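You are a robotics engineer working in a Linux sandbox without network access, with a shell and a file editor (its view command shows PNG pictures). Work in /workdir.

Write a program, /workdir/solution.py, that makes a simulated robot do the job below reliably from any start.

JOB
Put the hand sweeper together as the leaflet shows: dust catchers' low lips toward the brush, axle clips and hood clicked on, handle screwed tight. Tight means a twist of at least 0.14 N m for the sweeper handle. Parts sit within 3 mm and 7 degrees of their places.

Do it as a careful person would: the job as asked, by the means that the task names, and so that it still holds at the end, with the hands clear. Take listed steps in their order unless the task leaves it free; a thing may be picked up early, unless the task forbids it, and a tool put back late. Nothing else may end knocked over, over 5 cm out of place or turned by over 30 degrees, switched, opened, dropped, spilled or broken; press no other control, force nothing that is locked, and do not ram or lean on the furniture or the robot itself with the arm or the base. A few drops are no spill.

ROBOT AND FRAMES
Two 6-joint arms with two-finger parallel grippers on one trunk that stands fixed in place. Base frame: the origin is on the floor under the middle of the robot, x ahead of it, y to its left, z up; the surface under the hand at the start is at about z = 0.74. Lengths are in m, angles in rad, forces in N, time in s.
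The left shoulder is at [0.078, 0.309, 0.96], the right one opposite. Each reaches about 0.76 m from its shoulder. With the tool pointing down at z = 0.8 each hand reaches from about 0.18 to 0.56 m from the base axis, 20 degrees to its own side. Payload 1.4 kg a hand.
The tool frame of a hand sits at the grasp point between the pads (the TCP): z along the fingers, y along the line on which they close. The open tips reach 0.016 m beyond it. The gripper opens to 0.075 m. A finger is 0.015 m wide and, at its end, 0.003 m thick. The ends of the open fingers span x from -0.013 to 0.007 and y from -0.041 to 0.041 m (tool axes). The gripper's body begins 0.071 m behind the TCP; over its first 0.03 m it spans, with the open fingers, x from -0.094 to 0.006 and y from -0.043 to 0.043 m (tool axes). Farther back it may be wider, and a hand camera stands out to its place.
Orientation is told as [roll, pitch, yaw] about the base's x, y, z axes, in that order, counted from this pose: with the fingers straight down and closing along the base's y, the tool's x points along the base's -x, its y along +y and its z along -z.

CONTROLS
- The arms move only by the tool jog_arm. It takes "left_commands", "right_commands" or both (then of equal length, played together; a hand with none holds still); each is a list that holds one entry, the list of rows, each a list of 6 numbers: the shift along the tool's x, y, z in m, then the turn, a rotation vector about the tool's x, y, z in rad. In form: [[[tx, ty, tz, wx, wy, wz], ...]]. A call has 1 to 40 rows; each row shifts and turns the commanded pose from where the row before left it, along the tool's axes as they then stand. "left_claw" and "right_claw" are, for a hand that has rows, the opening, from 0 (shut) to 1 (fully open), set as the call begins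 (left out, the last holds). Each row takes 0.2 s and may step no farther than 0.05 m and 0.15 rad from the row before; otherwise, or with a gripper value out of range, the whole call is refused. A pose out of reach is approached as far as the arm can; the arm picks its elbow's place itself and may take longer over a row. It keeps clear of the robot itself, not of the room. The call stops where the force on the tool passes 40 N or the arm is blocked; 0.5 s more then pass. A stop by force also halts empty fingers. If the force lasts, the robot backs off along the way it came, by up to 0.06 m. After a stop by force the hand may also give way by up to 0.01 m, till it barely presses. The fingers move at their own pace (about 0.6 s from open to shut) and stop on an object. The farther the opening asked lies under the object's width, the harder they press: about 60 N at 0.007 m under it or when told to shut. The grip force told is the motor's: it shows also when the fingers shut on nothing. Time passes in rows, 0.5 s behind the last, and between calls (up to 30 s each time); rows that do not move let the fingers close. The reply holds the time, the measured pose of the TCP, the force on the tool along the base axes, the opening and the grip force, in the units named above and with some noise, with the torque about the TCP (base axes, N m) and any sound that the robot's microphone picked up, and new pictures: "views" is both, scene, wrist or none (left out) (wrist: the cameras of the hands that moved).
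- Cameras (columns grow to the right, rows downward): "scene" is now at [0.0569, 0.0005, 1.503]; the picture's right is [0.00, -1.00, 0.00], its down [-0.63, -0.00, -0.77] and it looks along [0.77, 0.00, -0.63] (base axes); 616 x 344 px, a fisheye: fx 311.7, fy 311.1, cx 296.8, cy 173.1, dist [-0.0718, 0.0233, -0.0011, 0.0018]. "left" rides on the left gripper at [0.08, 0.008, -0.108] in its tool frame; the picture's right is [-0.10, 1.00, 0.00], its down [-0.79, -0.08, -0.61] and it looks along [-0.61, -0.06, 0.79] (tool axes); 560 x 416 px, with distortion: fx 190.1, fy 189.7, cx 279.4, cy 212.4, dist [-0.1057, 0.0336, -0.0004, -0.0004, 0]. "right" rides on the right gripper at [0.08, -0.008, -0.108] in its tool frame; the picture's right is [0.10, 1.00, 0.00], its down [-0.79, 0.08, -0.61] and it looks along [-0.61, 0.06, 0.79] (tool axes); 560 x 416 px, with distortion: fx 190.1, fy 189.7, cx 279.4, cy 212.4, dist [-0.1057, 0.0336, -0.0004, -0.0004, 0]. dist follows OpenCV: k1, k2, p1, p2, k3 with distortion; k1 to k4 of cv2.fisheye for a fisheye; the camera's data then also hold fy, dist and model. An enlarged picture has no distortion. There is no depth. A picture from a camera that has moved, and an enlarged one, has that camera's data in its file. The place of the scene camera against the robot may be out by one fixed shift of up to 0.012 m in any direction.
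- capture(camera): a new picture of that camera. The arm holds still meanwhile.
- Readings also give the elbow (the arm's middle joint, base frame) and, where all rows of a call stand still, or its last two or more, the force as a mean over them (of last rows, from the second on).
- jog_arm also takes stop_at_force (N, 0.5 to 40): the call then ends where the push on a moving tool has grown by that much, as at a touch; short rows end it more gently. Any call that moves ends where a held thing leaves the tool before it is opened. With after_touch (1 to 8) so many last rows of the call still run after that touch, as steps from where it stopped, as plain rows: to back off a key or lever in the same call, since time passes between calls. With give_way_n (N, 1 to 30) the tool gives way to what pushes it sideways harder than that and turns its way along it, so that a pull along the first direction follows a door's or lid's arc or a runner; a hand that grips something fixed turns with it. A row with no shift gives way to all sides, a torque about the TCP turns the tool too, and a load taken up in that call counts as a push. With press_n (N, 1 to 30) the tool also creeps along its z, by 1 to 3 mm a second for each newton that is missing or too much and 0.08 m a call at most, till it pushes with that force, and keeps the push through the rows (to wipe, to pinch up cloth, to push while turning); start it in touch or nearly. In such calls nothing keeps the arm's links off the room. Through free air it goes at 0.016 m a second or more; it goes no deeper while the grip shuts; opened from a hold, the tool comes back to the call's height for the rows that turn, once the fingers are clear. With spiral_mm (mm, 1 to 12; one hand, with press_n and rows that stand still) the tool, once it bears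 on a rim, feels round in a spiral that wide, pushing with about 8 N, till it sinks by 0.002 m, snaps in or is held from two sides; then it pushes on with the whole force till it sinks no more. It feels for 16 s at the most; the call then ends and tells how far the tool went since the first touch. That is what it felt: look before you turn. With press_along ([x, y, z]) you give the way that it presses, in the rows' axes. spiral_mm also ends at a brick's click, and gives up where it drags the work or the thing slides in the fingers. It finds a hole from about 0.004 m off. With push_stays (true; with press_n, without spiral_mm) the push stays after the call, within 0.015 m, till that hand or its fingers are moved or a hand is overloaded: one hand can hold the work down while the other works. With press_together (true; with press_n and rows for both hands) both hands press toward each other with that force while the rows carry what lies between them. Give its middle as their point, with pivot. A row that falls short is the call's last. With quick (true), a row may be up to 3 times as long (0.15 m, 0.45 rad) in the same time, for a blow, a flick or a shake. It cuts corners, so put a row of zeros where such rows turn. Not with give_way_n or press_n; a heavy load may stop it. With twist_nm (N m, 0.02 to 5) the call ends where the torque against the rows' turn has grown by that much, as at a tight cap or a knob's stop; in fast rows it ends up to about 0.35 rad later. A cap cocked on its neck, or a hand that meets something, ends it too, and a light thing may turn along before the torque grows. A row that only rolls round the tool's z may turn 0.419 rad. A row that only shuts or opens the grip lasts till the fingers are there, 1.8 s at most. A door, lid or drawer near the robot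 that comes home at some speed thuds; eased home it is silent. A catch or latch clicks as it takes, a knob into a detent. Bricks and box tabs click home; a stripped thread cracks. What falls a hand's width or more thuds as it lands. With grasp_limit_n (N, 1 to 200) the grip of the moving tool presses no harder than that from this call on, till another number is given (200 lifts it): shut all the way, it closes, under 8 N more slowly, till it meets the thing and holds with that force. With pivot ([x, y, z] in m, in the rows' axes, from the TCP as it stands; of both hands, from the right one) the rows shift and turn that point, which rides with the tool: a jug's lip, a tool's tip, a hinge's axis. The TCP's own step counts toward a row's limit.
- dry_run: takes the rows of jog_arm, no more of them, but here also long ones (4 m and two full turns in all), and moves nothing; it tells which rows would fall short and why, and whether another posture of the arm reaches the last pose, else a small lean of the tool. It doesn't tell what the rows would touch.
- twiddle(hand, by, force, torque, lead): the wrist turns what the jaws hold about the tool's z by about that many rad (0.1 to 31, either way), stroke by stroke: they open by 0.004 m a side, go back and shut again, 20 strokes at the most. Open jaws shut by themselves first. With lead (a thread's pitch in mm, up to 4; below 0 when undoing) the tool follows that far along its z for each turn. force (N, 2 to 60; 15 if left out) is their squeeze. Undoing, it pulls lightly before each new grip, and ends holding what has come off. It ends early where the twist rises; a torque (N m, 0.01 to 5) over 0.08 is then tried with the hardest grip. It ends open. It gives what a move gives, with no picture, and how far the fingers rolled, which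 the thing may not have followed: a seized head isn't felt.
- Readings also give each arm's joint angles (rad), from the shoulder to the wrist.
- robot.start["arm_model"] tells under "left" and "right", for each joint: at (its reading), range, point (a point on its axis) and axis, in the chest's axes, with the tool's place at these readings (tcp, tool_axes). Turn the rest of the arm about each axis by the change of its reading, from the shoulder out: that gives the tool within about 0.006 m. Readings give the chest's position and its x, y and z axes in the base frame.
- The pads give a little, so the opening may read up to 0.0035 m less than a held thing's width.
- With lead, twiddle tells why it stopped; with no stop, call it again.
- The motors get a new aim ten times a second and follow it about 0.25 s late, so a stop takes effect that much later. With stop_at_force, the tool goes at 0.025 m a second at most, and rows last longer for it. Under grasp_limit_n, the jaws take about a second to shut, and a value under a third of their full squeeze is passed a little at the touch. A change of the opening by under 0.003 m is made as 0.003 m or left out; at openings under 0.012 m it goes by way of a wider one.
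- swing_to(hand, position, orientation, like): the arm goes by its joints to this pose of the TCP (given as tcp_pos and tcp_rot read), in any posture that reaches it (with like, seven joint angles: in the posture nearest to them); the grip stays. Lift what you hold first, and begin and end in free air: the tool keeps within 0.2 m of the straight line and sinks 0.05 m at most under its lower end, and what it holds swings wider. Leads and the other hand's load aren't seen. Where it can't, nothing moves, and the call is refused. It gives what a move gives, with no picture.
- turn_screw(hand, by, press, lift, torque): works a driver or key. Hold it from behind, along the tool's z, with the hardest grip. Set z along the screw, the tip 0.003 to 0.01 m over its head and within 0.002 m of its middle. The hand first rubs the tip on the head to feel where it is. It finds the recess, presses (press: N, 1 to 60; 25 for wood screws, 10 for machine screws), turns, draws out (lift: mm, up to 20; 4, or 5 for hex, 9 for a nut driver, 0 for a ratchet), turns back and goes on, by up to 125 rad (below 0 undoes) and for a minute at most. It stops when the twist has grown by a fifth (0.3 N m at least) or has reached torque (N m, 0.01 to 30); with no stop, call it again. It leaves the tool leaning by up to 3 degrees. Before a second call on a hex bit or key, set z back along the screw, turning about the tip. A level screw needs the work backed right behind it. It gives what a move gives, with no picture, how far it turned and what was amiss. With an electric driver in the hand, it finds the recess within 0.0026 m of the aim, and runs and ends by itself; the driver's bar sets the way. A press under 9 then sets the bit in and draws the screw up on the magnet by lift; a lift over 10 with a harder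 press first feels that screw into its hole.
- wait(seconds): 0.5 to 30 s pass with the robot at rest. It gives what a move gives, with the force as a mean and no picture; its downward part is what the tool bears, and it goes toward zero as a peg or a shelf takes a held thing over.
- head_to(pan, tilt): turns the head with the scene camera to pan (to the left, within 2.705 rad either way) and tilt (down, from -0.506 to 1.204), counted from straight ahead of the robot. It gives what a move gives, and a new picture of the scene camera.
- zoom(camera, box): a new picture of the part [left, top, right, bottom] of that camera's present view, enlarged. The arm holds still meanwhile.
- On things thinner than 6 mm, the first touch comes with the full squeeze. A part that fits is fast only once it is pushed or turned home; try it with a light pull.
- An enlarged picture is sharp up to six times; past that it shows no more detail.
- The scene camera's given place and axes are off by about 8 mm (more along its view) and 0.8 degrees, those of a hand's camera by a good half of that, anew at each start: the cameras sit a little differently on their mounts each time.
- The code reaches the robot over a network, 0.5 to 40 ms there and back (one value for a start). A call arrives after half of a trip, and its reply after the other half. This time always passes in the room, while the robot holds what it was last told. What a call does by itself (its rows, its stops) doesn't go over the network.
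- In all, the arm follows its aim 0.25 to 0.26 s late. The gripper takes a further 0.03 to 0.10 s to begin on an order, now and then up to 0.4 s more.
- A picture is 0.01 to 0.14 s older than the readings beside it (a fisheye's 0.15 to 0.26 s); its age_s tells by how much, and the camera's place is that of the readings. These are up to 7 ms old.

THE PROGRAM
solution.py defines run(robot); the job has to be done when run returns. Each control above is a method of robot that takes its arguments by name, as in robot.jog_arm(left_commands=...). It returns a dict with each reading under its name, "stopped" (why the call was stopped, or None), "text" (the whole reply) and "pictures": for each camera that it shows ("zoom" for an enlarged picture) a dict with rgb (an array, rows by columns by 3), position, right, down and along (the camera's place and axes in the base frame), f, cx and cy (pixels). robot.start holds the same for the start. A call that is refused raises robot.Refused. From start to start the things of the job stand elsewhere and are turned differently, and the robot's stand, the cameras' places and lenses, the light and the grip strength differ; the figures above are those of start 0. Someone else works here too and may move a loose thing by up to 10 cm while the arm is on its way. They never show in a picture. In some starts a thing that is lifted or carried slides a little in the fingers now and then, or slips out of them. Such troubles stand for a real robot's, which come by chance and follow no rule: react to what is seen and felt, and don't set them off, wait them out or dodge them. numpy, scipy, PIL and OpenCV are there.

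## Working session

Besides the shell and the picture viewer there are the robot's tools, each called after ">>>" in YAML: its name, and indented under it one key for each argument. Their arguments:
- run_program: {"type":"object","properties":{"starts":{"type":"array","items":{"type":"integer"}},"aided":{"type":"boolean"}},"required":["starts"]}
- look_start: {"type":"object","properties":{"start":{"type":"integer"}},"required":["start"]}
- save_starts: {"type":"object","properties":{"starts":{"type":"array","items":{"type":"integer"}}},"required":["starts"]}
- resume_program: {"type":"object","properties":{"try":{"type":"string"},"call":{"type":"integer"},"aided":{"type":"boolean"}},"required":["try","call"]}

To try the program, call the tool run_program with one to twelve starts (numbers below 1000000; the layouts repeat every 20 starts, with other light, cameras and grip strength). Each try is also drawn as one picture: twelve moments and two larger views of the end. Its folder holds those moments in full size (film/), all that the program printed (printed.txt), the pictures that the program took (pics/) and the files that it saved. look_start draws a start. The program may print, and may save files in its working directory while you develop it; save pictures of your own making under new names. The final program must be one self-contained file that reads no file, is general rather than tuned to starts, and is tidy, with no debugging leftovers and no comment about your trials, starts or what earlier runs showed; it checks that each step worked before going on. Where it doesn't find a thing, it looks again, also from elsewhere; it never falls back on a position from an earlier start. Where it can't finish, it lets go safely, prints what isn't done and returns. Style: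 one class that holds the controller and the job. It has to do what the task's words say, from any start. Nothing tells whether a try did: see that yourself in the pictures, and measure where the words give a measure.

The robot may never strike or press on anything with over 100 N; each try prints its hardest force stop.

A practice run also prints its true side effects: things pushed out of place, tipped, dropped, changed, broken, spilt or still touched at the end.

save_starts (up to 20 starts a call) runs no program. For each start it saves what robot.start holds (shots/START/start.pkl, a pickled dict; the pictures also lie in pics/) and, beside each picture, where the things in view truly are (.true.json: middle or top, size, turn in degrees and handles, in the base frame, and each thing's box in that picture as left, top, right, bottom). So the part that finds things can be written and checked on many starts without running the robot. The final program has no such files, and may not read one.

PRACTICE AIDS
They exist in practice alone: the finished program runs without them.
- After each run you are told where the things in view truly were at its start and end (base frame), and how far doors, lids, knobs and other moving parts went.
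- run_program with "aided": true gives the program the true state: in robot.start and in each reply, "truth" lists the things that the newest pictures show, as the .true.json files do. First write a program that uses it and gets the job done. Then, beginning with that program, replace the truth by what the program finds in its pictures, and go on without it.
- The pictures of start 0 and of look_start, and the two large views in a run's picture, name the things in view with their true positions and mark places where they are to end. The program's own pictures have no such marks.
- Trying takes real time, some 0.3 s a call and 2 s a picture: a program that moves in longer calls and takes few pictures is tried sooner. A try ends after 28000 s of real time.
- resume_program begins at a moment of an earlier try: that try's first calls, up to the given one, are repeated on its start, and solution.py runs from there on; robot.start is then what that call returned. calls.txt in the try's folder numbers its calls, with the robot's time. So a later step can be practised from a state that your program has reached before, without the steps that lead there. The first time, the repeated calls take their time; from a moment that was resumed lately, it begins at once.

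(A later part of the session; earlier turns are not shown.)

```bash
cd /workdir && cat src/c_vision.py
```

```text
# ---------------------------------------------------------------- pictures

def view_of(picture):
    """A picture with its lens and the camera's pose as the robot reports it."""
    axes = np.array([picture['right'], picture['down'], picture['along']], float).T
    told = pose(np.array(picture['position']) * 1000, Rotation.from_matrix(axes).as_matrix())
    rgb = np.asarray(picture['rgb'], np.float32)
    return SimpleNamespace(
        rgb=rgb, size=np.array(rgb.shape[1::-1]), told=told, pose=told,
        focal=np.array([picture['f'], picture.get('fy', picture['f'])]),
        centre=np.array([picture['cx'], picture['cy']]),
        model=picture.get('model'), dist=picture.get('dist'), hidden_by=[])


def to_pixels(view, local):
    """Pixels of points given in the camera's axes."""
    flat = local[..., :2] / np.maximum(local[..., 2:], 1e-3)
    r2, k = (flat ** 2).sum(-1, keepdims=True), view.dist
    if view.model == 'fisheye':
        r = np.sqrt(r2) + 1e-9
        t = np.arctan(r)
        flat = flat * t / r * (1 + k[0] * t ** 2 + k[1] * t ** 4 + k[2] * t ** 6 + k[3] * t ** 8)
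    elif view.model:
        mixed = 2 * flat[..., :1] * flat[..., 1:] * [k[2], k[3]] + (r2 + 2 * flat ** 2) * [k[3], k[2]]
        flat = flat * (1 + k[0] * r2 + k[1] * r2 ** 2 + k[4] * r2 ** 3) + mixed
    return flat * view.focal + view.centre


def pixels_of(view, points):
    return to_pixels(view, carry(inverse(view.pose), points))


def inside(view, pixels, margin=3):
    return ((pixels >= margin) & (pixels <= view.size - 1 - margin)).all(-1)


def colours_at(image, pixels):
    flat = pixels.reshape(-1, 2).astype(np.float32)
    count = len(flat)
    flat = np.resize(flat, (count // 1024 + 1, 1024, 2))
    found = cv2.remap(image, flat, None, cv2.INTER_LINEAR, borderMode=cv2.BORDER_REPLICATE)
    return found.reshape(-1, image.shape[2])[:count].reshape(pixels.shape[:-1] + (image.shape[2],))


def colour_changes(paint, normal):
    """Two changes of colour to expect between pairs of surfaces, as shares of their brightness.

    The first holds in even light. The second tells vivid paints from others by hue, whatever the light.
    """
    plain = PAINTS[paint]
    shaded = plain * (0.58 + 0.42 * normal[..., 2:])
    even = by_hue = shaded[1] - shaded[0]
    for own, sign in ((0, -1), (1, 1)):
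        other, vivid = unit(plain[1 - own]), np.isin(paint[own], VIVID)[:, None]
        hue = plain[own] - (plain[own] * other).sum(1, keepdims=True) * other
        by_hue = np.where(vivid, sign * 1.5 * hue, by_hue)
        even = np.where(vivid & (paint[0] == paint[1])[:, None], 0.6 * even, even)
    return np.stack([even, by_hue], 1) / (np.linalg.norm(shaded.sum(0), axis=1) / 2 + 40)[:, None, None]


def edge_samples(view, bodies, others, spacing=5.0, most=1500):
    """Points on the visible edges of bodies, with the change of colour expected across each."""
    eye, found = view.pose[:3, 3], []
    for number, (form, place) in enumerate(bodies):
        a, b = carry(place, form.edges[:, 0]), carry(place, form.edges[:, 1])
        front = np.einsum('ekc,ec->ek', form.edges[:, 2:] @ place[:3, :3].T, eye - a) > 0
        wanted = np.where(form.smooth, front[:, 0] != front[:, 1], front.any(1))
        counts = np.linalg.norm(np.cross(unit(a - eye), unit(b - eye)), axis=1) * view.focal[0] / spacing
        counts = (counts + np.arange(len(a)) * 0.618 % 1).astype(int) * wanted
        edge = np.repeat(np.arange(len(a)), counts)
        share = (np.arange(len(edge)) - (np.cumsum(counts) - counts)[edge] + 0.5) / counts[edge]
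        found.append(np.c_[a[edge] + share[:, None] * (b - a)[edge], unit(b - a)[edge],
                           np.full(len(edge), number), edge, share])
    found = np.concatenate(found)
    local = carry(inverse(view.pose), found[:, :3])
    found = found[(local[:, 2] > 0.4 * np.linalg.norm(local, axis=1)) & inside(view, to_pixels(view, local))]
    if len(found) > 3 * most:
        found = found[np.linspace(0, len(found) - 1, 3 * most).astype(int)]
    points, along = found[:, :3], found[:, 3:6]
    distance, sight = np.linalg.norm(points - eye, axis=1), unit(points - eye)
    aside = unit(np.cross(sight, along)) / view.focal[0]
    count = len(points)
    depth, normal, paint, _ = cast(list(bodies) + list(others), eye,
                                   unit(np.concatenate([sight + k * aside for k in (-0.1, 0.1, -1.5, 1.5)])))
    depth, paint, normal = depth.reshape(4, count), paint.reshape(4, count), normal.reshape(4, count, 3)
    change, beyond = colour_changes(paint[:2], normal[:2]), colour_changes(paint[2:], normal[2:])
    contrast = np.linalg.norm(change, axis=2).max(1)
    wide = (beyond * unit(change)).sum(2).max(1) > 0.6 * contrast
    good = ((np.abs(depth[:2].min(0) - distance) < 0.5 + distance / view.focal[0]) & (contrast > 0.12)
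            & wide & (paint != UNKNOWN).all(0))
    pixels = pixels_of(view, points[good])
    tangent = unit(pixels_of(view, points[good] + 0.01 * along[good]) - pixels)
    across = tangent[:, ::-1] * [1, -1]
    across *= np.sign((across * (pixels_of(view, points[good] + aside[good]) - pixels)).sum(1))[:, None]
    return SimpleNamespace(points=points[good], pixels=pixels, across=across, change=unit(change[good]),
                           weight=np.minimum(contrast[good] / 0.4, 1), source=found[good, 6:])


def edge_candidates(view, samples, reach, blur=0.8):
    """Offsets and strengths of the picture's edges along each sample's normal."""
    steps = np.arange(-reach - 1, reach + 1.01, 0.5)
    along = samples.across[:, ::-1] * [1, -1]
    line = samples.pixels[:, None] + steps[:, None] * samples.across[:, None]
    image = cv2.GaussianBlur(view.rgb, (0, 0), blur)
    colours = sum(colours_at(image, line + k * along[:, None]) for k in (-1.5, 0, 1.5)) / 3
    slope = np.einsum('nsc,nkc->nsk', colours[:, 2:] - colours[:, :-2], samples.change).max(2)
    left, mid, right = slope[:, :-2], slope[:, 1:-1], slope[:, 2:]
    relative = mid / (np.linalg.norm(colours[:, 2:-2], axis=2) + 40) * blur
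    strength = np.where((mid > left) & (mid >= right) & (relative > 0.015),
                        relative / (np.abs(relative) + 0.06), 0)
    offset = steps[2:-2] + 0.25 * np.clip((left - right) / np.minimum(left - 2 * mid + right, -1e-6), -1, 1)
    best = np.argsort(-strength, axis=1)[:, :6]
    return np.take_along_axis(offset, best, 1), np.take_along_axis(strength, best, 1)


def pixel_motion(view, points, pivot):
    """How the pixels of points move with a small shift and turn along the axes of pivot."""
    base, columns = pixels_of(view, points), []
    for k in range(6):
        nudge = pivot @ screw(np.eye(6)[k] * 0.01) @ inverse(pivot)
        columns.append((pixels_of(view, carry(nudge, points)) - base) / 0.01)
    return np.stack(columns, -1)


def moved(bodies, motion):
    return [(form, motion @ place) for form, place in bodies]


def rough_fit(view, bodies, others, pivot, spread, guesses=3):
    """Rigid motions of bodies, within spread, that lay their edges roughly on the picture's."""
    samples = edge_samples(view, bodies, others, 6.0)
    if len(samples.points) < 15:
        return [np.eye(4)]
    some = np.linspace(0, len(samples.points) - 1, min(len(samples.points), 350)).astype(int)
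    motion = pixel_motion(view, samples.points[some], pivot) * spread
    flat = motion.reshape(-1, 6)
    sizes, ways = np.linalg.eigh(flat.T @ flat / len(some))
    sizes = np.sqrt(np.maximum(sizes, 1e-6))
    change = unit(samples.change[some].sum(1))
    wanted = (samples.across[some, :, None] * change[:, None]).reshape(-1, 6).astype(np.float32)
    chance = np.random.default_rng(0)
    found, width = np.zeros((1, 6)), np.ones(6)
    for blur, count, keep in ((5, 4000, 30), (3.5, 2000, 20), (2.2, 1500, 12), (1.4, 1200, 12)):
        image = cv2.GaussianBlur(view.rgb, (0, 0), blur)
        scale = blur / 8 / (np.linalg.norm(image, axis=2, keepdims=True) + 40)
        slopes = np.dstack([cv2.Sobel(image, -1, 1, 0), cv2.Sobel(image, -1, 0, 1)]) * scale
        trials = np.r_[found, found[np.arange(count) % len(found)]
                       + (chance.normal(size=(count, 6)) * width) @ ways.T]
        at = np.rint(samples.pixels[some] + (trials @ flat.T).reshape(len(trials), -1, 2)).astype(int)
        at = np.clip(at, 0, view.size - 1)
        slope = np.einsum('knc,nc->kn', slopes[at[..., 1], at[..., 0]], wanted)
        score = (slope / (np.abs(slope) + 0.04)) @ samples.weight[some] / samples.weight[some].sum()
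        order, found = np.argsort(0.002 * (trials ** 2).sum(1) - score), []
        for trial in trials[order[:400]]:
            if len(found) < keep and all(norm((trial - other) @ ways * sizes) > blur for other in found):
                found.append(trial)
        found, width = np.array(found), np.minimum(0.7, 0.5 * blur / sizes)
    return [pivot @ screw(trial * spread) @ inverse(pivot) for trial in found[:guesses]]


def match(candidates, expected, width):
    """The likeliest edge for each sample, as its offset and a weight."""
    offset, strength = candidates
    worth = strength / (1 + ((offset - expected[:, None]) / width) ** 2) ** 2
    best = worth.argmax(1)[:, None]
    return np.take_along_axis(offset, best, 1)[:, 0], np.take_along_axis(worth, best, 1)[:, 0]


def fine_fit(views, bodies, others, pivot, spread, motion=np.eye(4), reaches=(6, 3), spacing=4.0):
    """The rigid motion of bodies that lays their edges on those of the pictures.

    spread is how far they may be from where they are given, along and about the axes of pivot.
    The result tells the motion, the share of the edges that were found, and the covariance that is left.
    """
    result = SimpleNamespace(motion=motion, share=0.0, count=0, doubt=np.diag(np.square(spread)))
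    prior = np.diag(1 / np.square(spread))
    for reach in reaches:
        rows, weights, offsets, strengths = [], [], [], []
        for view in views:
            samples = edge_samples(view, moved(bodies, motion), others + view.hidden_by, spacing)
            if len(samples.points):
                rows.append(np.einsum('nck,nc->nk', pixel_motion(view, samples.points, motion @ pivot),
                                      samples.across))
                offset, strength = edge_candidates(view, samples, reach)
                offsets.append(offset)
                strengths.append(strength)
                weights.append(samples.weight)
        if sum(map(len, rows)) < 8:
            return result
        rows, weights = np.concatenate(rows), np.concatenate(weights)
        candidates = np.concatenate(offsets), np.concatenate(strengths)
        so_far, step = screw_of(inverse(pivot) @ motion @ pivot), np.zeros(6)
        for width in np.geomspace(reach, 0.9, 9):
            offset, worth = match(candidates, rows @ step, width)
            weighted = rows.T * worth * weights / (1 + width)
            step = np.linalg.solve(weighted @ rows + prior, weighted @ offset - prior @ so_far)
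        motion = motion @ pivot @ screw(step) @ inverse(pivot)
        near = (np.abs(candidates[0] - (rows @ step)[:, None]) < 1.2) & (candidates[1] > 0.3)
        result = SimpleNamespace(motion=motion, share=near.any(1) @ weights / weights.sum(), count=len(rows),
                                 doubt=np.linalg.inv(weighted @ rows + prior))
    return result


def wide_fit(view, bodies, others, pivot, spread):
    """The best fit from several rough guesses."""
    guesses = [np.eye(4)] + rough_fit(view, bodies, others + view.hidden_by, pivot, spread)
    best = max((fine_fit([view], bodies, others, pivot, spread, guess, (6,), 7.0) for guess in guesses),
               key=lambda fit: fit.share)
    return fine_fit([view], bodies, others, pivot, spread, best.motion, (5, 3))


def rays_of(view, pixels):
    """Directions, over the board, in which a camera sees these pixels."""
    flat = (pixels - view.centre) / view.focal
    for _ in range(12 if view.model else 0):
        flat = flat + (pixels - to_pixels(view, np.c_[flat, np.ones(len(flat))])) / view.focal
    return unit(np.c_[flat, np.ones(len(flat))]) @ view.pose[:3, :3].T


def tint(rgb):
    """Colour coordinates in which shade counts for little."""
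    red, green, blue = np.moveaxis(np.log(np.asarray(rgb, float) + 8), -1, 0)
    return np.stack([1.5 * (red - green), blue - green, 0.3 * green], -1)


def paint_map(view, bodies, step):
    """For every step-th pixel: the paint seen there, and the place, paint and body that are expected."""
    grid = np.stack(np.meshgrid(*[np.arange(0, size, step) for size in view.size]), -1)
    rays = rays_of(view, grid.reshape(-1, 2))
    depth, normal, paint, owner = cast(bodies + view.hidden_by, view.pose[:3, 3], rays)
    colours = cv2.GaussianBlur(view.rgb, (0, 0), 0.8)[::step, ::step].reshape(-1, 3)
    wood = (paint == WOOD) & (normal[:, 2] > 0.9)
    if wood.sum() > 200:
        colours = colours * PAINTS[WOOD] / np.median(colours[wood], axis=0)
    apart = np.linalg.norm(tint(colours)[:, None] - tint([rgb for _, rgb in PALETTE]), axis=2)
    size = grid.shape[:2]
    return SimpleNamespace(seen=np.array([paint for paint, _ in PALETTE])[apart.argmin(1)].reshape(size),
                           places=(view.pose[:3, 3] + depth[:, None] * rays).reshape(size + (3,)),
                           expected=paint.reshape(size), hidden=(owner >= len(bodies)).reshape(size))


def silhouette(view, form, place, step):
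    """A body's outline, filled, at every step-th pixel, and where its upper left corner lies."""
    hulls = [cv2.convexHull((pixels_of(view, carry(place, corners)) / step).astype(np.float32))[:, 0]
             for corners in form.hulls]
    corner = np.floor(np.concatenate(hulls).min(0)) - 1
    image = np.zeros(np.clip(np.concatenate(hulls).max(0) - corner + 3, 1, 600).astype(int)[::-1], np.uint8)
    for hull in hulls:
        cv2.fillConvexPoly(image, np.rint((hull - corner) * 16).astype(np.int32), 1, shift=4)
    return image.astype(np.float32), corner


def sightings(view, kind, bodies, step=3):
    """Poses, the likeliest first, in which a part of this kind would explain paint that bodies don't."""
    paints = paint_map(view, bodies, step)
    explained = cv2.dilate(np.isin(paints.expected, kind.paints).astype(np.uint8), np.ones((3, 3))) > 0
    open_ = ~explained & ~paints.hidden
    mask = np.isin(paints.seen, kind.paints) & open_ & (np.abs(paints.places[..., :2]) < SEARCHED).all(2)
    mask = cv2.morphologyEx(mask.astype(np.uint8), cv2.MORPH_OPEN, np.ones((2, 2)))
    votes = np.where(mask > 0, 1, np.where(open_, -0.7, 0)).astype(np.float32)
    count, blobs = cv2.connectedComponents(cv2.dilate(mask, np.ones((5, 5))))
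    sizes = np.bincount(blobs[mask > 0], minlength=count)
    eye, found = view.pose[:3, 3], []
    for blob in np.argsort(-sizes)[:4]:
        if sizes[blob] < 12:
            break
        chosen = (blobs == blob) & (mask > 0)
        rows, columns = np.nonzero(chosen)
        middle = np.median(paints.places[chosen], axis=0)
        floor = max(middle[2], 0)
        for lie in kind.lies + kind.leaning:
            for yaw in range(0, kind.period, 6):
                place = shifted(turned(lie, Z * yaw), [*middle[:2], floor])
                image, corner = silhouette(view, kind.form, place, step)
                high, wide = image.shape
                if image.sum() < 4:
                    continue
                window = np.pad(votes, ((high, high), (wide, wide)))[rows.min():rows.max() + 2 * high,
                                                                     columns.min():columns.max() + 2 * wide]
                _, score, _, at = cv2.minMaxLoc(cv2.matchTemplate(window, image, cv2.TM_CCORR))
                slide = (np.array(at) + [columns.min() - wide, rows.min() - high] - corner) * step
                ray = rays_of(view, pixels_of(view, place[None, :3, 3]) + slide)[0]
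                place[:3, 3] = eye + ray * (place[2, 3] - eye[2]) / min(ray[2], -0.05)
                found.append((score / math.sqrt(image.sum()), score / image.sum(), place))
    return [place for _, cover, place in sorted(found, key=lambda item: -item[0]) if cover > 0.25]


def rested(view, form, place, bodies):
    """A pose slid along the line of sight till the body lies on the others."""
    up = view.pose[:3, 3] - place[:3, 3]
    up /= up[2]
    place = shifted(place, up * (TABLE_TOP - carry(place, form.dots)[:, 2].min()))
    for _ in range(45):
        if clearance(bodies, carry(place, form.dots), np.zeros(len(form.dots)), 1) > -2.5:
            break
        place = shifted(place, 2 * up)
    return place


def weighed(fit, place, bonus=0.0):
    fit.pose, fit.worth = fit.motion @ place, (fit.share + bonus) * min(fit.count, 400) ** 0.2
    return fit


def fit_part(view, kind, place, bodies, shift, tilt):
    """A part's pose in a picture, from a guess that may be out by shift mm and, about its own axes, tilt degrees."""
    spread = np.r_[np.broadcast_to(shift, 3), np.broadcast_to(tilt, 3)].astype(float)
    if kind.spin is not None:
        spread[3 + kind.spin] = 0.01
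    return weighed(wide_fit(view, [(kind.form, place)], bodies, place, spread), place)


def laid_flat(view, kind, place):
    """The pose, on the same line of sight, in which a part would lie flat on the board or the table."""
    place = upright(kind, place)
    lie = max(kind.lies, key=lambda lie: lie[2, :3] @ place[2, :3])
    (a, b), (c, d) = place[:2, :3] @ lie[:2, :3].T
    middle, eye = carry(place, kind.form.middle), view.pose[:3, 3]
    lie = turned(lie, Z * math.degrees(math.atan2(c - b, a + d)))
    height = carry(lie, kind.form.middle)[2] + TABLE_TOP * (np.abs(middle[:2]) > BOARD_HALF).any()
    return shifted(lie, eye + (middle - eye) * (height - eye[2]) / (middle[2] - eye[2]) - carry(lie, kind.form.middle))


def fit_loose(view, kind, place, bodies, spread):
    """The best fit of a loose part: lying flat, which is likelier, or leaning on something."""
    fits, tried = [fit_part(view, kind, place, bodies, spread, (*kind.lean, spread))], []
    for flat in (laid_flat(view, kind, guess) for guess in (fits[0].pose, place)):
        if all(norm(gap(flat, other)) > 2 for other in tried):
            tried.append(flat)
            fit = wide_fit(view, [(kind.form, flat)], bodies, pose(flat[:3, 3]), [spread, spread, .4, .7, .7, spread])
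            dots = carry(fit.motion @ flat, kind.form.dots)
            fits.append(weighed(fit, flat, 0.07 if clearance(bodies, dots, np.zeros(len(dots)), 1) > -2 else -0.1))
    return max(fits, key=lambda fit: fit.worth)


def spot(view, kind, bodies):
    """The best fit of a part of this kind that is in the picture and not among bodies, or None."""
    tried, fits = [], []
    for place in sightings(view, kind, bodies)[:60]:
        if len(tried) < 6 and all(norm(gap(place, b)[:3]) > 12 or norm(gap(place, b)[3:]) > 14 for b in tried):
            tried.append(place)
            fits.append(fit_loose(view, kind, rested(view, kind.form, place, bodies), bodies, 3.5))
    for fit in sorted(fits, key=lambda fit: -fit.worth)[:2]:
        fits.append(fit_loose(view, kind, fit.pose, bodies, 3))
    return max(fits, key=lambda fit: fit.worth, default=None)
```

```bash
cd /workdir && sed -n 1,320p src/d_job.py
```

```text
# ---------------------------------------------------------------- the job

WRIST_BOX = (160, 80, 400, 260)
FINGER_BOX = (160, 150, 400, 328)
MEETING = (410, 0, 865)
REST = {'left': (230, 480, 990), 'right': (260, -295, 985)}
SURROUNDINGS = shape([box((205, 400), (-900, 900), (-40, 400), UNKNOWN),
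                      box((-400, 400), (-900, -530), (-40, 900), UNKNOWN)])


class Setback(Exception):
    """A step didn't come out as it should."""


class SweeperJob:
    """Puts the sweeper together, steering each hand by what its own camera sees."""

    def __init__(self, robot):
        self.robot = robot
        self.board = pose((470, 120, 749))
        self.doubt = np.diag(np.r_[10, 10, 4, 0.3, 0.3, 1, np.tile(np.radians([0.8, 1, 1.5, 2, 2, 2]), 2)] ** 2)
        self.left, self.right = self.arms = [
            SimpleNamespace(side=side, slots=slice(first, first + 6), offsets=np.zeros(6), lead=np.zeros(6),
                            lags=np.array([-FRICTION, FRICTION]), joints=np.zeros(6), load=None, parked=False)
            for side, first in (('left', 6), ('right', 12))]
        self.read(robot.start)
        for arm in self.arms:
            arm.aim, arm.goal, arm.seen_at = arm.told, arm.joints, arm.joints
            arm.lens = view_of(robot.start['pictures'][arm.side])
            arm.mount = arm.told_mount = inverse(arm.told) @ arm.lens.told
        self.ground = SimpleNamespace(form=board_shape(), pose=pose())
        self.frame = SimpleNamespace(form=frame_shape(), pose=pose(NEST))
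        stands = ([(WHEEL, stand) for stand in WHEEL_STANDS] + [(COMB, stand) for stand in COMB_STANDS]
                  + [(ROLLER, ROLLER_STAND), (HANDLE, HANDLE_STAND)])
        self.parts = [SimpleNamespace(kind=sort, form=sort.form, pose=stand and pose(stand), goal=None,
                                      stands=bool(stand), failed=collections.Counter())
                      for sort, stand in stands + [(sort, None) for sort in (HOOD, CATCHER, CATCHER, CLIP, CLIP)]]

    # ------------------------------------------------------------ moving

    def read(self, reply):
        self.heard = reply.get('heard') or ''
        for arm in self.arms:
            axes = Rotation.from_euler('xyz', reply[arm.side + '_tcp_rot']).as_matrix() @ DOWN
            arm.opening = reply[arm.side + '_gripper_width'] * 1000
            arm.force = np.array(reply.get(arm.side + '_mean force', reply[arm.side + '_ft_force']))
            self.note_pose(arm, pose(np.array(reply[arm.side + '_tcp_pos']) * 1000, axes))

    def note_pose(self, arm, told):
        swing, arm.told, arm.joints = arm.joints[0], told, joints_of(arm.side, told)[0]
        arm.joints[0] = np.clip(swing, arm.joints[0] - BACKLASH, arm.joints[0] + BACKLASH)
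        if arm.load:
            arm.load.pose = self.where(arm) @ arm.grip

    def where(self, arm, joints=None):
        """The tool's true pose over the board, for joint angles as the motors tell them."""
        return inverse(self.board) @ tool_of(arm.side, (arm.joints if joints is None else joints) + arm.offsets)

    def joints_for(self, arm, tool):
        return joints_of(arm.side, self.board @ tool)[0] - arm.offsets

    def send(self, arm, aims, opening=None, **options):
        """Lead the commanded pose through the joint angles in aims."""
        rows = []
        for joints in aims:
            whole = gap(arm.aim, tool_of(arm.side, np.clip(joints, JOINT_LOW, JOINT_HIGH)))
            count = int(max(norm(whole[:3]) / 48, norm(whole[3:]) / 8.3)) + 1
            for _ in range(count):
                after = turned(shifted(arm.aim, whole[:3] / count), whole[3:] / count)
                step, arm.aim = screw_of(inverse(arm.aim) @ after), after
                rows.append([*step[:3] / 1000, *np.radians(step[3:])])
        if opening is not None:
            options[arm.side + '_claw'] = float(np.clip(opening / 75, 0, 1))
        arm.parked = False
        for first in range(0, len(rows), 40):
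            reply = self.robot.jog_arm(**{arm.side + '_commands': [rows[first:first + 40]]}, **options)
            self.read(reply)
            if reply['stopped']:
                arm.aim, arm.goal, arm.lead = arm.told, arm.joints, np.zeros(6)
                raise Setback(f"the {arm.side} arm stopped: {reply['stopped']}")

    def bearing(self, arm):
        """What the aim needs on top to bear the load's weight."""
        return give(arm.side, arm.goal, arm.grip[:3, 3], arm.load.kind.weight) if arm.load else 0

    def drive(self, arm, path, pace=1.0, free=True, **options):
        """Ease along a path of joint angles, leading each joint by its friction, which free moves tell."""
        path = np.array([arm.goal] + list(path))
        tools = [tool_of(arm.side, joints) for joints in path]
        steps = np.array([gap(a, b) for a, b in zip(tools, tools[1:])])
        lengths = np.maximum(np.linalg.norm(steps[:, :3], axis=1) / 42, np.linalg.norm(steps[:, 3:], axis=1) / 7.5)
        marks = np.r_[0, np.cumsum(lengths + 1e-6)]
        count = int(marks[-1] * 1.57 / pace) + 1
        aims = []
        for mark in marks[-1] * (1 - np.cos(np.pi * np.arange(1, count + 1) / count)) / 2:
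            joints = np.array([np.interp(mark, marks, column) for column in path.T])
            arm.lead = np.clip(arm.lead + 4 * (joints - arm.goal), *arm.lags)
            arm.goal = joints
            aims.append(joints + arm.lead + self.bearing(arm))
        self.send(arm, aims, **options)
        if free:
            steady = (arm.lags == arm.lead) & ((path[-1] - path[max(len(path) - 3, 0)]) * [[-1], [1]] > 0.015)
            arm.lags = arm.lags + 0.25 * steady * np.clip(arm.goal - arm.joints, -0.008, 0.008)

    def line(self, arm, start, end):
        """Joint angles along the straight way between two tool poses."""
        first, last = self.joints_for(arm, start), self.joints_for(arm, end)
        count = int(max(norm(end[:3, 3] - start[:3, 3]) / 15, np.abs(last - first).max() / 0.1)) + 1
        path = []
        for share in np.arange(1, count + 1) / count:
            axes = self.where(arm, first + share * (last - first))[:3, :3]
            path.append(self.joints_for(arm, pose(start[:3, 3] + share * (end[:3, 3] - start[:3, 3]), axes)))
        return path

    def move(self, arm, tool, pace=0.2, **options):
        self.drive(arm, self.line(arm, self.where(arm, arm.goal), tool), pace, **options)

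    def shift(self, arm, way, pace=0.2):
        self.move(arm, shifted(self.where(arm, arm.goal), way), pace, free=False)

    def square_up(self, arm, within):
        """Coax the joints that move the tool sideways through their friction; the wrist's steps are the finest."""
        wanted, table = self.where(arm, arm.goal), self.sensitivity(arm)[:, arm.slots]
        measure = np.array([np.r_[unit(table[:3, 0]), 0, 0, 0], np.r_[0, 0, 0, 1.3 * Z]])
        for _ in range(5):
            reached = np.where(SIDEWAYS, arm.joints, arm.goal)
            miss, error = measure @ gap(self.where(arm, reached), wanted), arm.goal - reached
            if abs(error[0]) < 0.004:
                if np.abs(miss).max() < within:
                    break
                error = np.r_[0, 0, 0, 0, np.linalg.solve(measure @ table[:, 4:], miss)]
            way, lag = np.sign(error), np.where(error > 0, arm.lags[1], arm.lags[0])
            lead = way * np.maximum(way * arm.lead + 0.002, way * lag - 0.001)
            arm.lead = np.where(np.abs(error) > 0.0012, lead, np.where(SIDEWAYS, arm.lags.mean(0), arm.lead))
            arm.goal = reached + error
            self.send(arm, [arm.goal + arm.lead + self.bearing(arm)])
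        arm.goal = np.where(SIDEWAYS, arm.joints, arm.goal)
        arm.lead = np.where(SIDEWAYS, arm.lags.mean(0), arm.lead)

    def lower(self, arm, tool, pace=0.1):
        """Go steadily to a pose straight below (or above), leaving the sideways joints as they are."""
        path = self.line(arm, self.where(arm, arm.goal), tool)
        self.drive(arm, np.where(SIDEWAYS, arm.goal, path), pace, free=False)

    def approach(self, arm, tool, within, pace=0.3):
        self.move(arm, tool, pace)
        self.square_up(arm, within)

    def set_jaws(self, arm, opening, rows=3, **options):
        self.send(arm, [joints_of(arm.side, arm.aim)[0]] * rows, opening, **options)

    def travel(self, arm, tool, **options):
        """Up, across just above whatever is in the way, and down to a tool pose."""
        start = self.where(arm, arm.goal)
        opening = max(arm.opening, options.get('opening', 0))
        wanted = min(22, self.room(arm, start, opening, 25) + 25) if norm(gap(start, tool)[:3]) < 30 else 22
        for height in np.arange(min(start[2, 3], tool[2, 3]), 260, 15):
            a, b = (shifted(end, Z * max(height - end[2, 3], 0)) for end in (start, tool))
            across = self.line(arm, a, b)
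            if all(self.room(arm, self.where(arm, joints), opening, 25) > wanted
                   for joints in [self.joints_for(arm, a)] + across):
                break
        self.drive(arm, self.line(arm, start, a) + across + self.line(arm, b, tool), **options)

    def park(self, arm):
        if not arm.parked:
            self.travel(arm, inverse(self.board) @ pose(REST[arm.side], DOWN))
            arm.parked = True

    def room(self, arm, tool, opening, far=8, alone=False):
        """How near the hand, with its load, would come to the things on the board."""
        centres, radii = hand_balls(round(opening))
        if arm.load:
            centres = np.r_[centres, carry(arm.grip, arm.load.form.dots)]
            radii = np.r_[radii, np.zeros(len(arm.load.form.dots))]
        other = self.other(arm)
        bodies = self.bodies(arm.load, other.load) if alone else self.bodies(arm.load) + [self.hand(other)]
        return clearance(bodies, carry(tool, centres), radii, far)

    def other(self, arm):
        return self.right if arm is self.left else self.left

    # ------------------------------------------------------------ seeing

    def bodies(self, *without):
        return [(thing.form, thing.pose) for thing in [self.ground, self.frame] + self.parts
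                if thing.pose is not None and all(thing is not other for other in without)]

    def hand(self, arm):
        return hand_shape(round(arm.opening, 1)), self.where(arm)

    def hands(self):
        return [self.hand(arm) for arm in self.arms]

    def picture(self, camera, frame=None):
        if frame is None:
            return view_of(self.robot.capture(camera=camera)['pictures'][camera])
        return view_of(self.robot.zoom(camera=camera, box=[float(edge) for edge in frame])['pictures']['zoom'])

    def find_mount(self, arm):
        """Where the hand's camera really sits, from the look of the fingers."""
        self.set_jaws(arm, 70)
        view = self.picture(arm.side, FINGER_BOX)
        view.pose = arm.mount
        fit = wide_fit(view, [(hand_shape(round(arm.opening, 1)), pose())], [], arm.mount, [4, 4, 8, .3, .3, .3])
        arm.mount = inverse(fit.motion) @ arm.mount
        return fit

    def survey(self, first=False):
        """Enlarged views of both halves of the board from the head, with the hands out of the way."""
        for arm in self.arms:
            self.park(arm)
        whole = view_of(self.robot.head_to(pan=0.25, tilt=1.0)['pictures']['scene'])
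        whole.pose, whole.hidden_by = inverse(self.board) @ whole.told, self.hands()
        fit = wide_fit(whole, self.bodies(), [], pose(), [45, 45, 5, .7, .7, 3] if first else [12, 12, 12, .7, .7, 1])
        if fit.share < 0.5:
            raise Setback('the work board is not in sight')
        whole.pose = inverse(fit.motion) @ whole.pose
        if first:
            seen, eye = whole.told @ inverse(whole.pose), whole.told[:3, 3]
            place = eye + (seen[:3, 3] - eye) * (self.board[2, 3] - eye[2]) / (seen[2, 3] - eye[2])
            self.board = pose((place + seen[:3, 3]) / 2 * [1, 1, 0] + self.board[2, 3] * Z, turn(turn_of(seen) * Z))
        views = []
        for middle in pixels_of(whole, [(0, 230, 0), (0, -210, 0)]):
            view = self.picture('scene', np.r_[middle - 92, np.minimum(middle + 92, whole.size)])
            axes = whole.pose[:3, :3] @ whole.told[:3, :3].T @ view.told[:3, :3]
            view.pose, view.hidden_by = pose(whole.pose[:3, 3], axes), self.hands()
            fit = wide_fit(view, self.bodies(), [], pose(), [5, 5, 8, .7, .7, .7])
            view.pose = inverse(fit.motion) @ view.pose
            views.append(view)
        return views

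    def spot_missing(self, views):
        for part in self.parts:
            if part.pose is None:
                fits = [fit for view in views for fit in [spot(view, part.kind, self.bodies())] if fit]
                fit = max(fits, key=lambda fit: fit.worth, default=None)
                if fit and fit.share > 0.5 and fit.count > 25:
                    part.pose = fit.pose

    def sensitivity(self, arm):
        """How the tool's true pose changes with the board's pose and the joints' offsets."""
        tool, table = self.where(arm), np.zeros((6, 18))
        table[:, :6] = np.transpose([gap(tool, screw(nudge) @ tool) for nudge in np.eye(6) * 1e-3]) * 1e3
        table[:, arm.slots] = np.transpose([gap(tool, self.where(arm, arm.joints + nudge))
                                            for nudge in np.eye(6) * 1e-5]) * 1e5
        return table

    def framing(self, arm, part):
        """The part of a hand camera's picture that holds the fingertips, their surroundings and a part."""
        local = carry(inverse(self.where(arm) @ arm.mount) @ part.pose, part.form.dots)
        pixels = to_pixels(arm.lens, local[local[:, 2] > 0.4 * np.linalg.norm(local, axis=1)])
        pixels = np.r_[pixels - 25, pixels + 25, np.reshape(WRIST_BOX, (2, 2))].clip(0, arm.lens.size)
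        return np.r_[pixels.min(0), pixels.max(0)]

    def look(self, arm, part=None):
        """A picture from a hand's camera. The board in it tells where the hand truly is (a Kalman step)."""
        view = self.picture(arm.side, part and self.framing(arm, part))
        self.note_pose(arm, view.told @ inverse(arm.told_mount))
        drift = np.zeros(18)
        drift[:3] = 0.4
        drift[arm.slots] = np.minimum(0.002 + 0.01 * np.abs(arm.joints - arm.seen_at).max(), 0.007)
        self.doubt, arm.seen_at = self.doubt + np.diag(drift ** 2), arm.joints
        table, tool = self.sensitivity(arm), self.where(arm)
        expected = table @ self.doubt @ table.T
        view.pose, view.hidden_by = tool @ arm.mount, self.hands()
        for widen in (1.2, 3):
            fit = wide_fit(view, self.bodies()[:2], self.bodies()[2:], pose(tool[:3, 3]),
                           widen * np.sqrt(np.diag(expected)))
            if fit.share > 0.6:
                break
        view.sure = fit.share > 0.5 and fit.count > 40
        if view.sure:
            noise = fit.doubt + np.diag([0.1, 0.1, 0.1, 0.05, 0.05, 0.05]) ** 2
            gain, so_far = self.doubt @ table.T @ np.linalg.inv(expected + noise), np.zeros(18)
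            for _ in range(3):
                step = gain @ (gap(self.where(arm), inverse(fit.motion) @ tool) + table @ so_far) - so_far
                self.board, so_far = self.board @ inverse(screw(step[:6])), so_far + step
                for each in self.arms:
                    each.offsets = each.offsets + step[each.slots]
            self.doubt = self.doubt - gain @ table @ self.doubt
            for each in self.arms:
                self.note_pose(each, each.told)
            view.pose, view.hidden_by = self.where(arm) @ arm.mount, self.hands()
        return view

    def refit(self, view, part, shift, tilt):
        """Measure a part's pose anew. Tells whether it was seen."""
        shift, tilt = ((1.2, 1, 0.2), 0.2) if part.stands else (shift, tilt)
        fit = fit_part(view, part.kind, part.pose, self.bodies(part), shift, tilt)
        seen = fit.share > 0.52 and fit.count > 20
        if seen:
            part.pose = fit.pose
        return seen

    def find_again(self, view, part):
        """Measure a loose part whose pose is only roughly known, or find where it has gone to."""
        if part.stands and self.refit(view, part, 0, 0):
            return
        sort, bodies, part.stands = part.kind, self.bodies(part), False
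        fits = [fit_loose(view, sort, part.pose, bodies, 4)]
        if fits[0].share < 0.75 or fits[0].count < 30:
            fits += filter(None, [spot(view, sort, bodies)])
        best = max(fits, key=lambda fit: fit.worth)
        twins = sorted([best.pose, best.pose @ HALF_TURN], key=lambda twin: norm(gap(part.pose, twin)[3:]))
        twins = twins if sort is CATCHER else twins[:1]
        best = max((fit_loose(view, sort, twin, bodies, 2) for twin in twins), key=lambda fit: fit.worth)
        if best.share < 0.55 or best.count < 25:
            part.pose = None
            raise Setback(f'the {sort.name} is not where it was')
        part.pose = best.pose

    def refit_frame(self, view):
        """The frame has a little play in its nest, and takes the fitted parts along."""
        fit = fine_fit([view], [(self.frame.form, self.frame.pose)], self.bodies(self.frame), self.frame.pose,
                       [0.7, 0.7, 0.4, 0.05, 0.05, 0.25], reaches=(4, 2))
        if fit.share > 0.5:
            for thing in [self.frame] + [part for part in self.parts if part.goal is not None]:
                thing.pose = fit.motion @ thing.pose
```

```bash
cd /workdir && sed -n 320,620p src/d_job.py
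```

```text
    def refit_load(self, view, arm, slack=1.0):
        """Measure how the hand holds its load. Tells whether it was seen."""
        part, pad = arm.load, shifted(self.where(arm), self.where(arm)[:3, :3] @ PAD)
        fit = wide_fit(view, [(part.form, part.pose)], self.bodies(part), pad,
                       slack * np.array([1.5, 0.6, 1.5, 1, 3, 1]))
        seen = fit.share > 0.42 and fit.count > 15
        if seen:
            part.pose = upright(part.kind, fit.motion @ part.pose, part.pose[:3, 2])
            arm.grip = inverse(self.where(arm)) @ part.pose
        return seen

    # ------------------------------------------------------------ planning

    def strain(self, arm, tool):
        """How near a tool pose lies to the end of the arm's range: 0 well within, over 5 beyond it."""
        joints, stretch = joints_of(arm.side, self.board @ tool)
        spare = np.minimum(joints - arm.offsets - JOINT_LOW, JOINT_HIGH - joints + arm.offsets)
        spare[2] = 1 if stretch > 200 else 0
        return max((stretch - 470) / 6, (0.25 - spare.min()) * 28, 0)

    def ways(self, part, place, holds):
        """Those (arm, hold) pairs with which a part can be taken from or put at a pose, each with its cost."""
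        found, bodies = [], self.bodies(part) + [(SURROUNDINGS, pose())]
        for arm, hold in holds:
            tool, lenient = place @ hold.tool, 1.5 * (arm.load is part)
            strain = max(self.strain(arm, shifted(tool, up * Z)) for up in (0, 30))
            if strain < 5 + lenient and (place[:3, :3] @ hold.way)[2] < -0.4:
                centres, radii = hand_balls(round(hold.width + JAW_PLAY))
                room = clearance(bodies, carry(tool, centres[~TIPS]), radii[~TIPS], 8)
                tips = clearance(bodies, carry(tool, centres[TIPS]) + 3 * Z, radii[TIPS], 8)
                if room > 1.5 - lenient and tips > 1.8 - lenient:
                    cost = hold.cost + strain + max(6 - room, 0) + 2 * max(3.5 - tips, 0) + part.failed[id(hold)]
                    found.append(SimpleNamespace(arm=arm, hold=hold, place=place, cost=cost))
        return found

    def meeting(self, part, giver, taker):
        """The cost and the pose in the air at which a part can go from one hand to the other, or None."""
        centres, radii = hand_balls(round(taker.hold.width + JAW_PLAY))
        hand = hand_shape(round(giver.hold.width + JAW_PLAY)), giver.hold.tool
        if clearance([hand], carry(taker.hold.tool, centres), radii) < 9:
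            return None
        left, right = (way.hold.tool[:3, 2] for way in sorted((giver, taker), key=lambda way: way.arm.side))
        across, up = unit(right - left), -unit(right + left)
        axes, choices = np.array([np.cross(across, up), across, up]), []
        for pitch, yaw, roll in itertools.product((-40, -20, 0), (-25, 0, 25), (-15, 0, 15)):
            place = inverse(self.board) @ pose(MEETING, turn(yaw * Z) @ turn(pitch * Y) @ turn(roll * X) @ axes)
            strain = sum(self.strain(way.arm, shifted(place @ way.hold.tool, -back * place[:3, :3] @ way.hold.way))
                         for way in (giver, taker) for back in (0, 50))
            choices.append((strain + (abs(pitch + 20) + abs(yaw) + abs(roll)) / 40, place))
        for cost, place in sorted(choices, key=lambda choice: choice[0])[:4]:
            if cost < 6 and all(self.room(way.arm, place @ way.hold.tool, 60, 20, alone=True) > 15
                                for way in (giver, taker)):
                return cost, place
        return None

    def route(self, part, starts, ends):
        """The cheapest way from one of starts to one of ends, by one hand or from hand to hand, or None."""
        routes = [SimpleNamespace(cost=start.cost + end.cost, first=start, then='put', place=end.place)
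                  for start in starts for end in ends if start.arm is end.arm and start.hold is end.hold]
        pairs = sorted(((start.cost + end.cost + 8, start, end) for start in starts for end in ends
                        if start.arm is not end.arm), key=lambda pair: pair[0])
        for cost, start, end in pairs[:60]:
            if any(route.cost < cost for route in routes):
                break
            met = self.meeting(part, start, end)
            if met:
                routes.append(SimpleNamespace(cost=cost + met[0], first=start, then='pass', place=met[1], taker=end))
        return min(routes, key=lambda route: route.cost, default=None)

    def free_places(self, part):
        """Poses in which a part can be laid on the bare board, the nearest first."""
        found = []
        for lie in part.kind.flat:
            for yaw in range(0, 360, 30):
                for x, y in itertools.product(range(-120, 121, 40), range(-360, 361, 36)):
                    place = shifted(turned(lie, yaw * Z), (x, y, 0))
                    found.append((norm(place[:2, 3] - part.pose[:2, 3]) + 2 * abs(x + 60), yaw, place))
        bodies, used = self.bodies(part), collections.Counter()
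        for _, yaw, place in sorted(found, key=lambda item: item[0]):
            feet = carry(place, part.form.dots) * [1, 1, 0] + 12 * Z
            slot = yaw, round(place[2, 1]), round(place[1, 3] / 150)
            if (not used[slot] and (np.abs(feet[:, :2]) < (158, 400)).all()
                    and clearance(bodies, feet, np.full(len(feet), 10.0), 1) > 0):
                used[slot] += 1
                yield place

    def plan(self, part, goal):
        """The cheapest route of a part to its goal, if need be with a stop on the board."""
        sort = part.kind
        holds = [(arm, hold) for arm in self.arms for hold in sort.holds]
        held = [(arm, SimpleNamespace(**{**vars(arm.hold), 'tool': inverse(arm.grip)}))
                for arm in self.arms if arm.load is part]
        starts = [SimpleNamespace(arm=arm, hold=hold, cost=0) for arm, hold in held] or [
            way for twin in (sort.twins if sort.spin == 2 else [pose()]) for way in self.ways(part, part.pose @ twin, holds)]
        place = shifted(self.frame.pose @ goal, sort.drop * Z)
        ends = [end for twin in sort.twins
                for end in self.ways(part, place @ twin, [way for way in holds + held if way[1].final])]
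        routes = list(filter(None, [self.route(part, starts, ends)]))
        if starts and not (routes and routes[0].cost < 25):
            for place in itertools.islice(self.free_places(part), 80):
                lay = min(((start.cost + way.cost, start) for start in starts
                           for way in self.ways(part, place, [(start.arm, start.hold)])),
                          key=lambda pair: pair[0], default=None)
                onward = lay and self.route(part, self.ways(part, place, holds), ends)
                if onward:
                    routes.append(SimpleNamespace(cost=lay[0] + onward.cost + 10, first=lay[1], then='lay', place=place))
                if len(routes) > 8:
                    break
        return min(routes, key=lambda route: route.cost, default=None)

    # ------------------------------------------------------------ handling

    def pick(self, arm, part, hold):
        """Close in on a part by sight, grip it and lift it."""
        self.park(self.other(arm))
        opening, planned = hold.width + JAW_PLAY, part.pose
        tool, table = part.pose @ hold.tool, self.sensitivity(arm)[:3]
        wary = 3 * math.sqrt(np.trace(table @ self.doubt @ table.T))
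        above = shifted(tool, -20 * part.pose[:3, :3] @ hold.way + 25 * Z)
        while self.room(arm, above, opening, 60, alone=True) < min(wary + 12, 45) and above[2, 3] < 200:
            above = shifted(above, 10 * Z)
        self.travel(arm, above, opening=opening)
        if wary > 25:
            self.look(arm)
        self.find_again(self.look(arm, part), part)
        part.pose = upright(part.kind, part.pose)
        moved_by = gap(planned, part.pose)
        if norm(moved_by[:3]) > 15 or norm(moved_by[3:]) > 12:
            raise Setback(f'the {part.kind.name} lies otherwise than it seemed')
        for _ in range(3):
            back = -24 * part.pose[:3, :3] @ hold.way
            self.move(arm, shifted(part.pose @ hold.tool, back), 0.5)
            view = self.look(arm, part)
            if not self.refit(view, part, 2, 2):
                self.find_again(view, part)
            part.pose = upright(part.kind, part.pose)
            if norm(gap(self.where(arm), shifted(part.pose @ hold.tool, back))[:3]) < 4:
                break
        self.move(arm, part.pose @ hold.tool, 0.15, free=False)
        part.failed[id(hold)] += 2
        if gap(self.where(arm), part.pose @ hold.tool)[2] < -3:
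            self.shift(arm, back)
            raise Setback(f'the fingers do not get down to the {part.kind.name}')
        self.grip(arm, part, hold, part.pose)
        self.shift(arm, 30 * Z)
        self.check_load(arm, self.look(arm, part), 2)

    def grip(self, arm, part, hold, place):
        """Shut the fingers on a part. They centre it and square it to themselves."""
        grip = inverse(self.where(arm)) @ place
        self.set_jaws(arm, 0)
        if not -4.5 < arm.opening - hold.width < 1.5:
            self.set_jaws(arm, hold.width + JAW_PLAY)
            self.shift(arm, -35 * place[:3, :3] @ hold.way)
            raise Setback(f'the fingers missed the {part.kind.name}')
        closing, pad = grip[:3, :3] @ hold.tool[:3, 1], carry(grip @ hold.tool, PAD)
        arm.grip = shifted(turned(grip, np.degrees(np.cross(closing, Y)), pad), -pad[1] * Y)
        arm.load, arm.hold, part.goal, part.stands = part, hold, None, False
        self.note_pose(arm, arm.told)

    def check_load(self, arm, view, slack=1.0):
        part = arm.load
        if arm.opening < arm.hold.width - 4.5 or not (self.refit_load(view, arm, slack)
                                                       or self.refit_load(view, arm, 4)):
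            arm.load, part.pose = None, None
            raise Setback(f'the {part.kind.name} has left the fingers')

    def let_go(self, arm, play=9):
        arm.load = None
        self.set_jaws(arm, max(arm.hold.width + play, 13))

    def hand_over(self, giver, place, taker, hold):
        """Hold the load up for the other hand, which closes in on it by sight."""
        part = giver.load
        self.travel(giver, place @ inverse(giver.grip), pace=0.7)
        self.check_load(giver, self.look(giver, part))
        self.travel(taker, shifted(part.pose @ hold.tool, -75 * part.pose[:3, :3] @ hold.way),
                    opening=hold.width + JAW_PLAY)
        error = np.eye(4)
        for spread, back in ((5, 26), (2, 22), (1.5, 0)):
            view = self.look(taker, part)
            fit = fit_part(view, part.kind, error @ part.pose, self.bodies(part), spread, spread)
            if fit.share < 0.5:
                raise Setback(f'the {taker.side} hand does not see the {part.kind.name}')
            error = fit.pose @ inverse(part.pose)
            self.move(taker, shifted(fit.pose @ hold.tool, -back * fit.pose[:3, :3] @ hold.way), 0.4 if back else 0.15)
        self.grip(taker, part, hold, fit.pose)
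        self.let_go(giver, JAW_PLAY)
        self.shift(giver, -60 * part.pose[:3, :3] @ giver.hold.way, 0.4)
        self.park(giver)
        self.check_load(taker, self.look(taker, part), 2)

    def lay_down(self, arm, place):
        part = arm.load
        self.travel(arm, shifted(place, 25 * Z) @ inverse(arm.grip), pace=0.7)
        self.check_load(arm, self.look(arm, part))
        self.move(arm, shifted(place, -Z) @ inverse(arm.grip), 0.15, free=False)
        self.let_go(arm)
        part.pose = place
        self.shift(arm, 35 * Z)

    def line_up(self, arm, goal, height):
        """Hold the load over a pose in the frame, by sight."""
        for _ in range(4):
            self.approach(arm, shifted(self.frame.pose @ goal, height * Z) @ inverse(arm.grip), 0.4)
            thought = arm.load.pose
            view = self.look(arm, arm.load)
            self.refit_frame(view)
            self.check_load(arm, view, 0.5)
            if norm(gap(thought, arm.load.pose)[:2]) < 1:
                break
        self.approach(arm, shifted(self.frame.pose @ goal, (height - 1) * Z) @ inverse(arm.grip), 0.4)

    def jiggle(self, arm, reach):
        middle, path = self.where(arm, arm.goal), []
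        for way in (Y, -Y, X, -X):
            path += [self.joints_for(arm, shifted(middle, reach * way)), arm.goal]
        self.drive(arm, path, 0.06, free=False)

    def sink(self, arm, place):
        """Lower the load into the frame in stages, jiggling it where it catches. Tells whether it got there."""
        sort = arm.load.kind
        for height in [*np.arange(sort.entry - 6, sort.drop + 2, -11), sort.drop - 3]:
            self.lower(arm, shifted(place, height * Z) @ inverse(arm.grip))
            for reach in (1.5, 2.5, 4, None):
                if arm.load.pose[2, 3] - place[2, 3] < max(height + 3.5, sort.drop + 2.5):
                    break
                if reach is None:
                    return False
                self.jiggle(arm, reach)
        return True

    def press(self, arm):
        """Push the load straight down, harder and harder, till it clicks. Tells whether it did."""
        start, per_newton = arm.joints, give(arm.side, arm.joints, arm.grip[:3, 3], -1)
        push, clicked = 8.0, False
        while not clicked and push < 55 and norm(arm.force) < 37:
            push += min(6, 38.5 - norm(arm.force))
            self.send(arm, [start + push * per_newton] * 2)
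            clicked = 'snap' in self.heard or 'click' in self.heard
        self.send(arm, [start + share * push * per_newton for share in (0.6, 0.3, 0.1, 0)])
        arm.goal, arm.lead = start, np.zeros(6)
        return clicked

    def put(self, arm, place, goal):
        """Bring the load to its place in the frame and let go."""
        part, sort = arm.load, arm.load.kind
        seat = inverse(self.frame.pose) @ shifted(place, -sort.drop * Z)
        self.travel(arm, shifted(self.frame.pose @ seat, (sort.entry + 20) * Z) @ inverse(arm.grip), pace=0.7)
        self.check_load(arm, self.look(arm, part))
        self.line_up(arm, seat, sort.entry + 9)
        if not self.sink(arm, self.frame.pose @ seat) or sort.clicks and not self.press(arm):
            self.lower(arm, shifted(self.frame.pose @ seat, (sort.entry + 20) * Z) @ inverse(arm.grip), 0.2)
            raise Setback(f'the {sort.name} catches on the frame')
        self.let_go(arm)
        part.pose, part.goal = self.frame.pose @ seat, goal
        self.shift(arm, 25 * Z)
        self.refit(self.look(arm, part), part, 1.5, 2)

    def fit_in(self, sort, goal):
        """Take a part of this kind to a goal in the frame, planning anew after each step."""
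        for _ in range(14):
            try:
                loose = [part for part in self.parts if part.kind is sort and part.goal is None]
                loose = [arm.load for arm in self.arms if arm.load] or loose
                if all(part.pose is None for part in loose):
                    self.spot_missing(self.survey())
                routes = [(self.plan(part, goal), part) for part in loose[:2] if part.pose is not None]
                route, part = min((pair for pair in routes if pair[0]), key=lambda pair: pair[0].cost)
                arm = route.first.arm
                if arm.load is None:
                    part.pose = route.first.place
                    self.pick(arm, part, route.first.hold)
                elif route.then == 'pass':
                    self.hand_over(arm, route.place, route.taker.arm, route.taker.hold)
                elif route.then == 'lay':
                    self.lay_down(arm, route.place)
                else:
                    self.put(arm, route.place, goal)
                    return
            except Setback as setback:
                self.recover(setback)
        raise Setback(f'the {sort.name} is not in')

    def recover(self, setback):
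        for arm, other in (self.arms, self.arms[::-1]):
            if other.load and not arm.load and not arm.parked:
                self.shift(arm, -50 * self.where(arm)[:3, 2], 0.4)
                self.park(arm)
```

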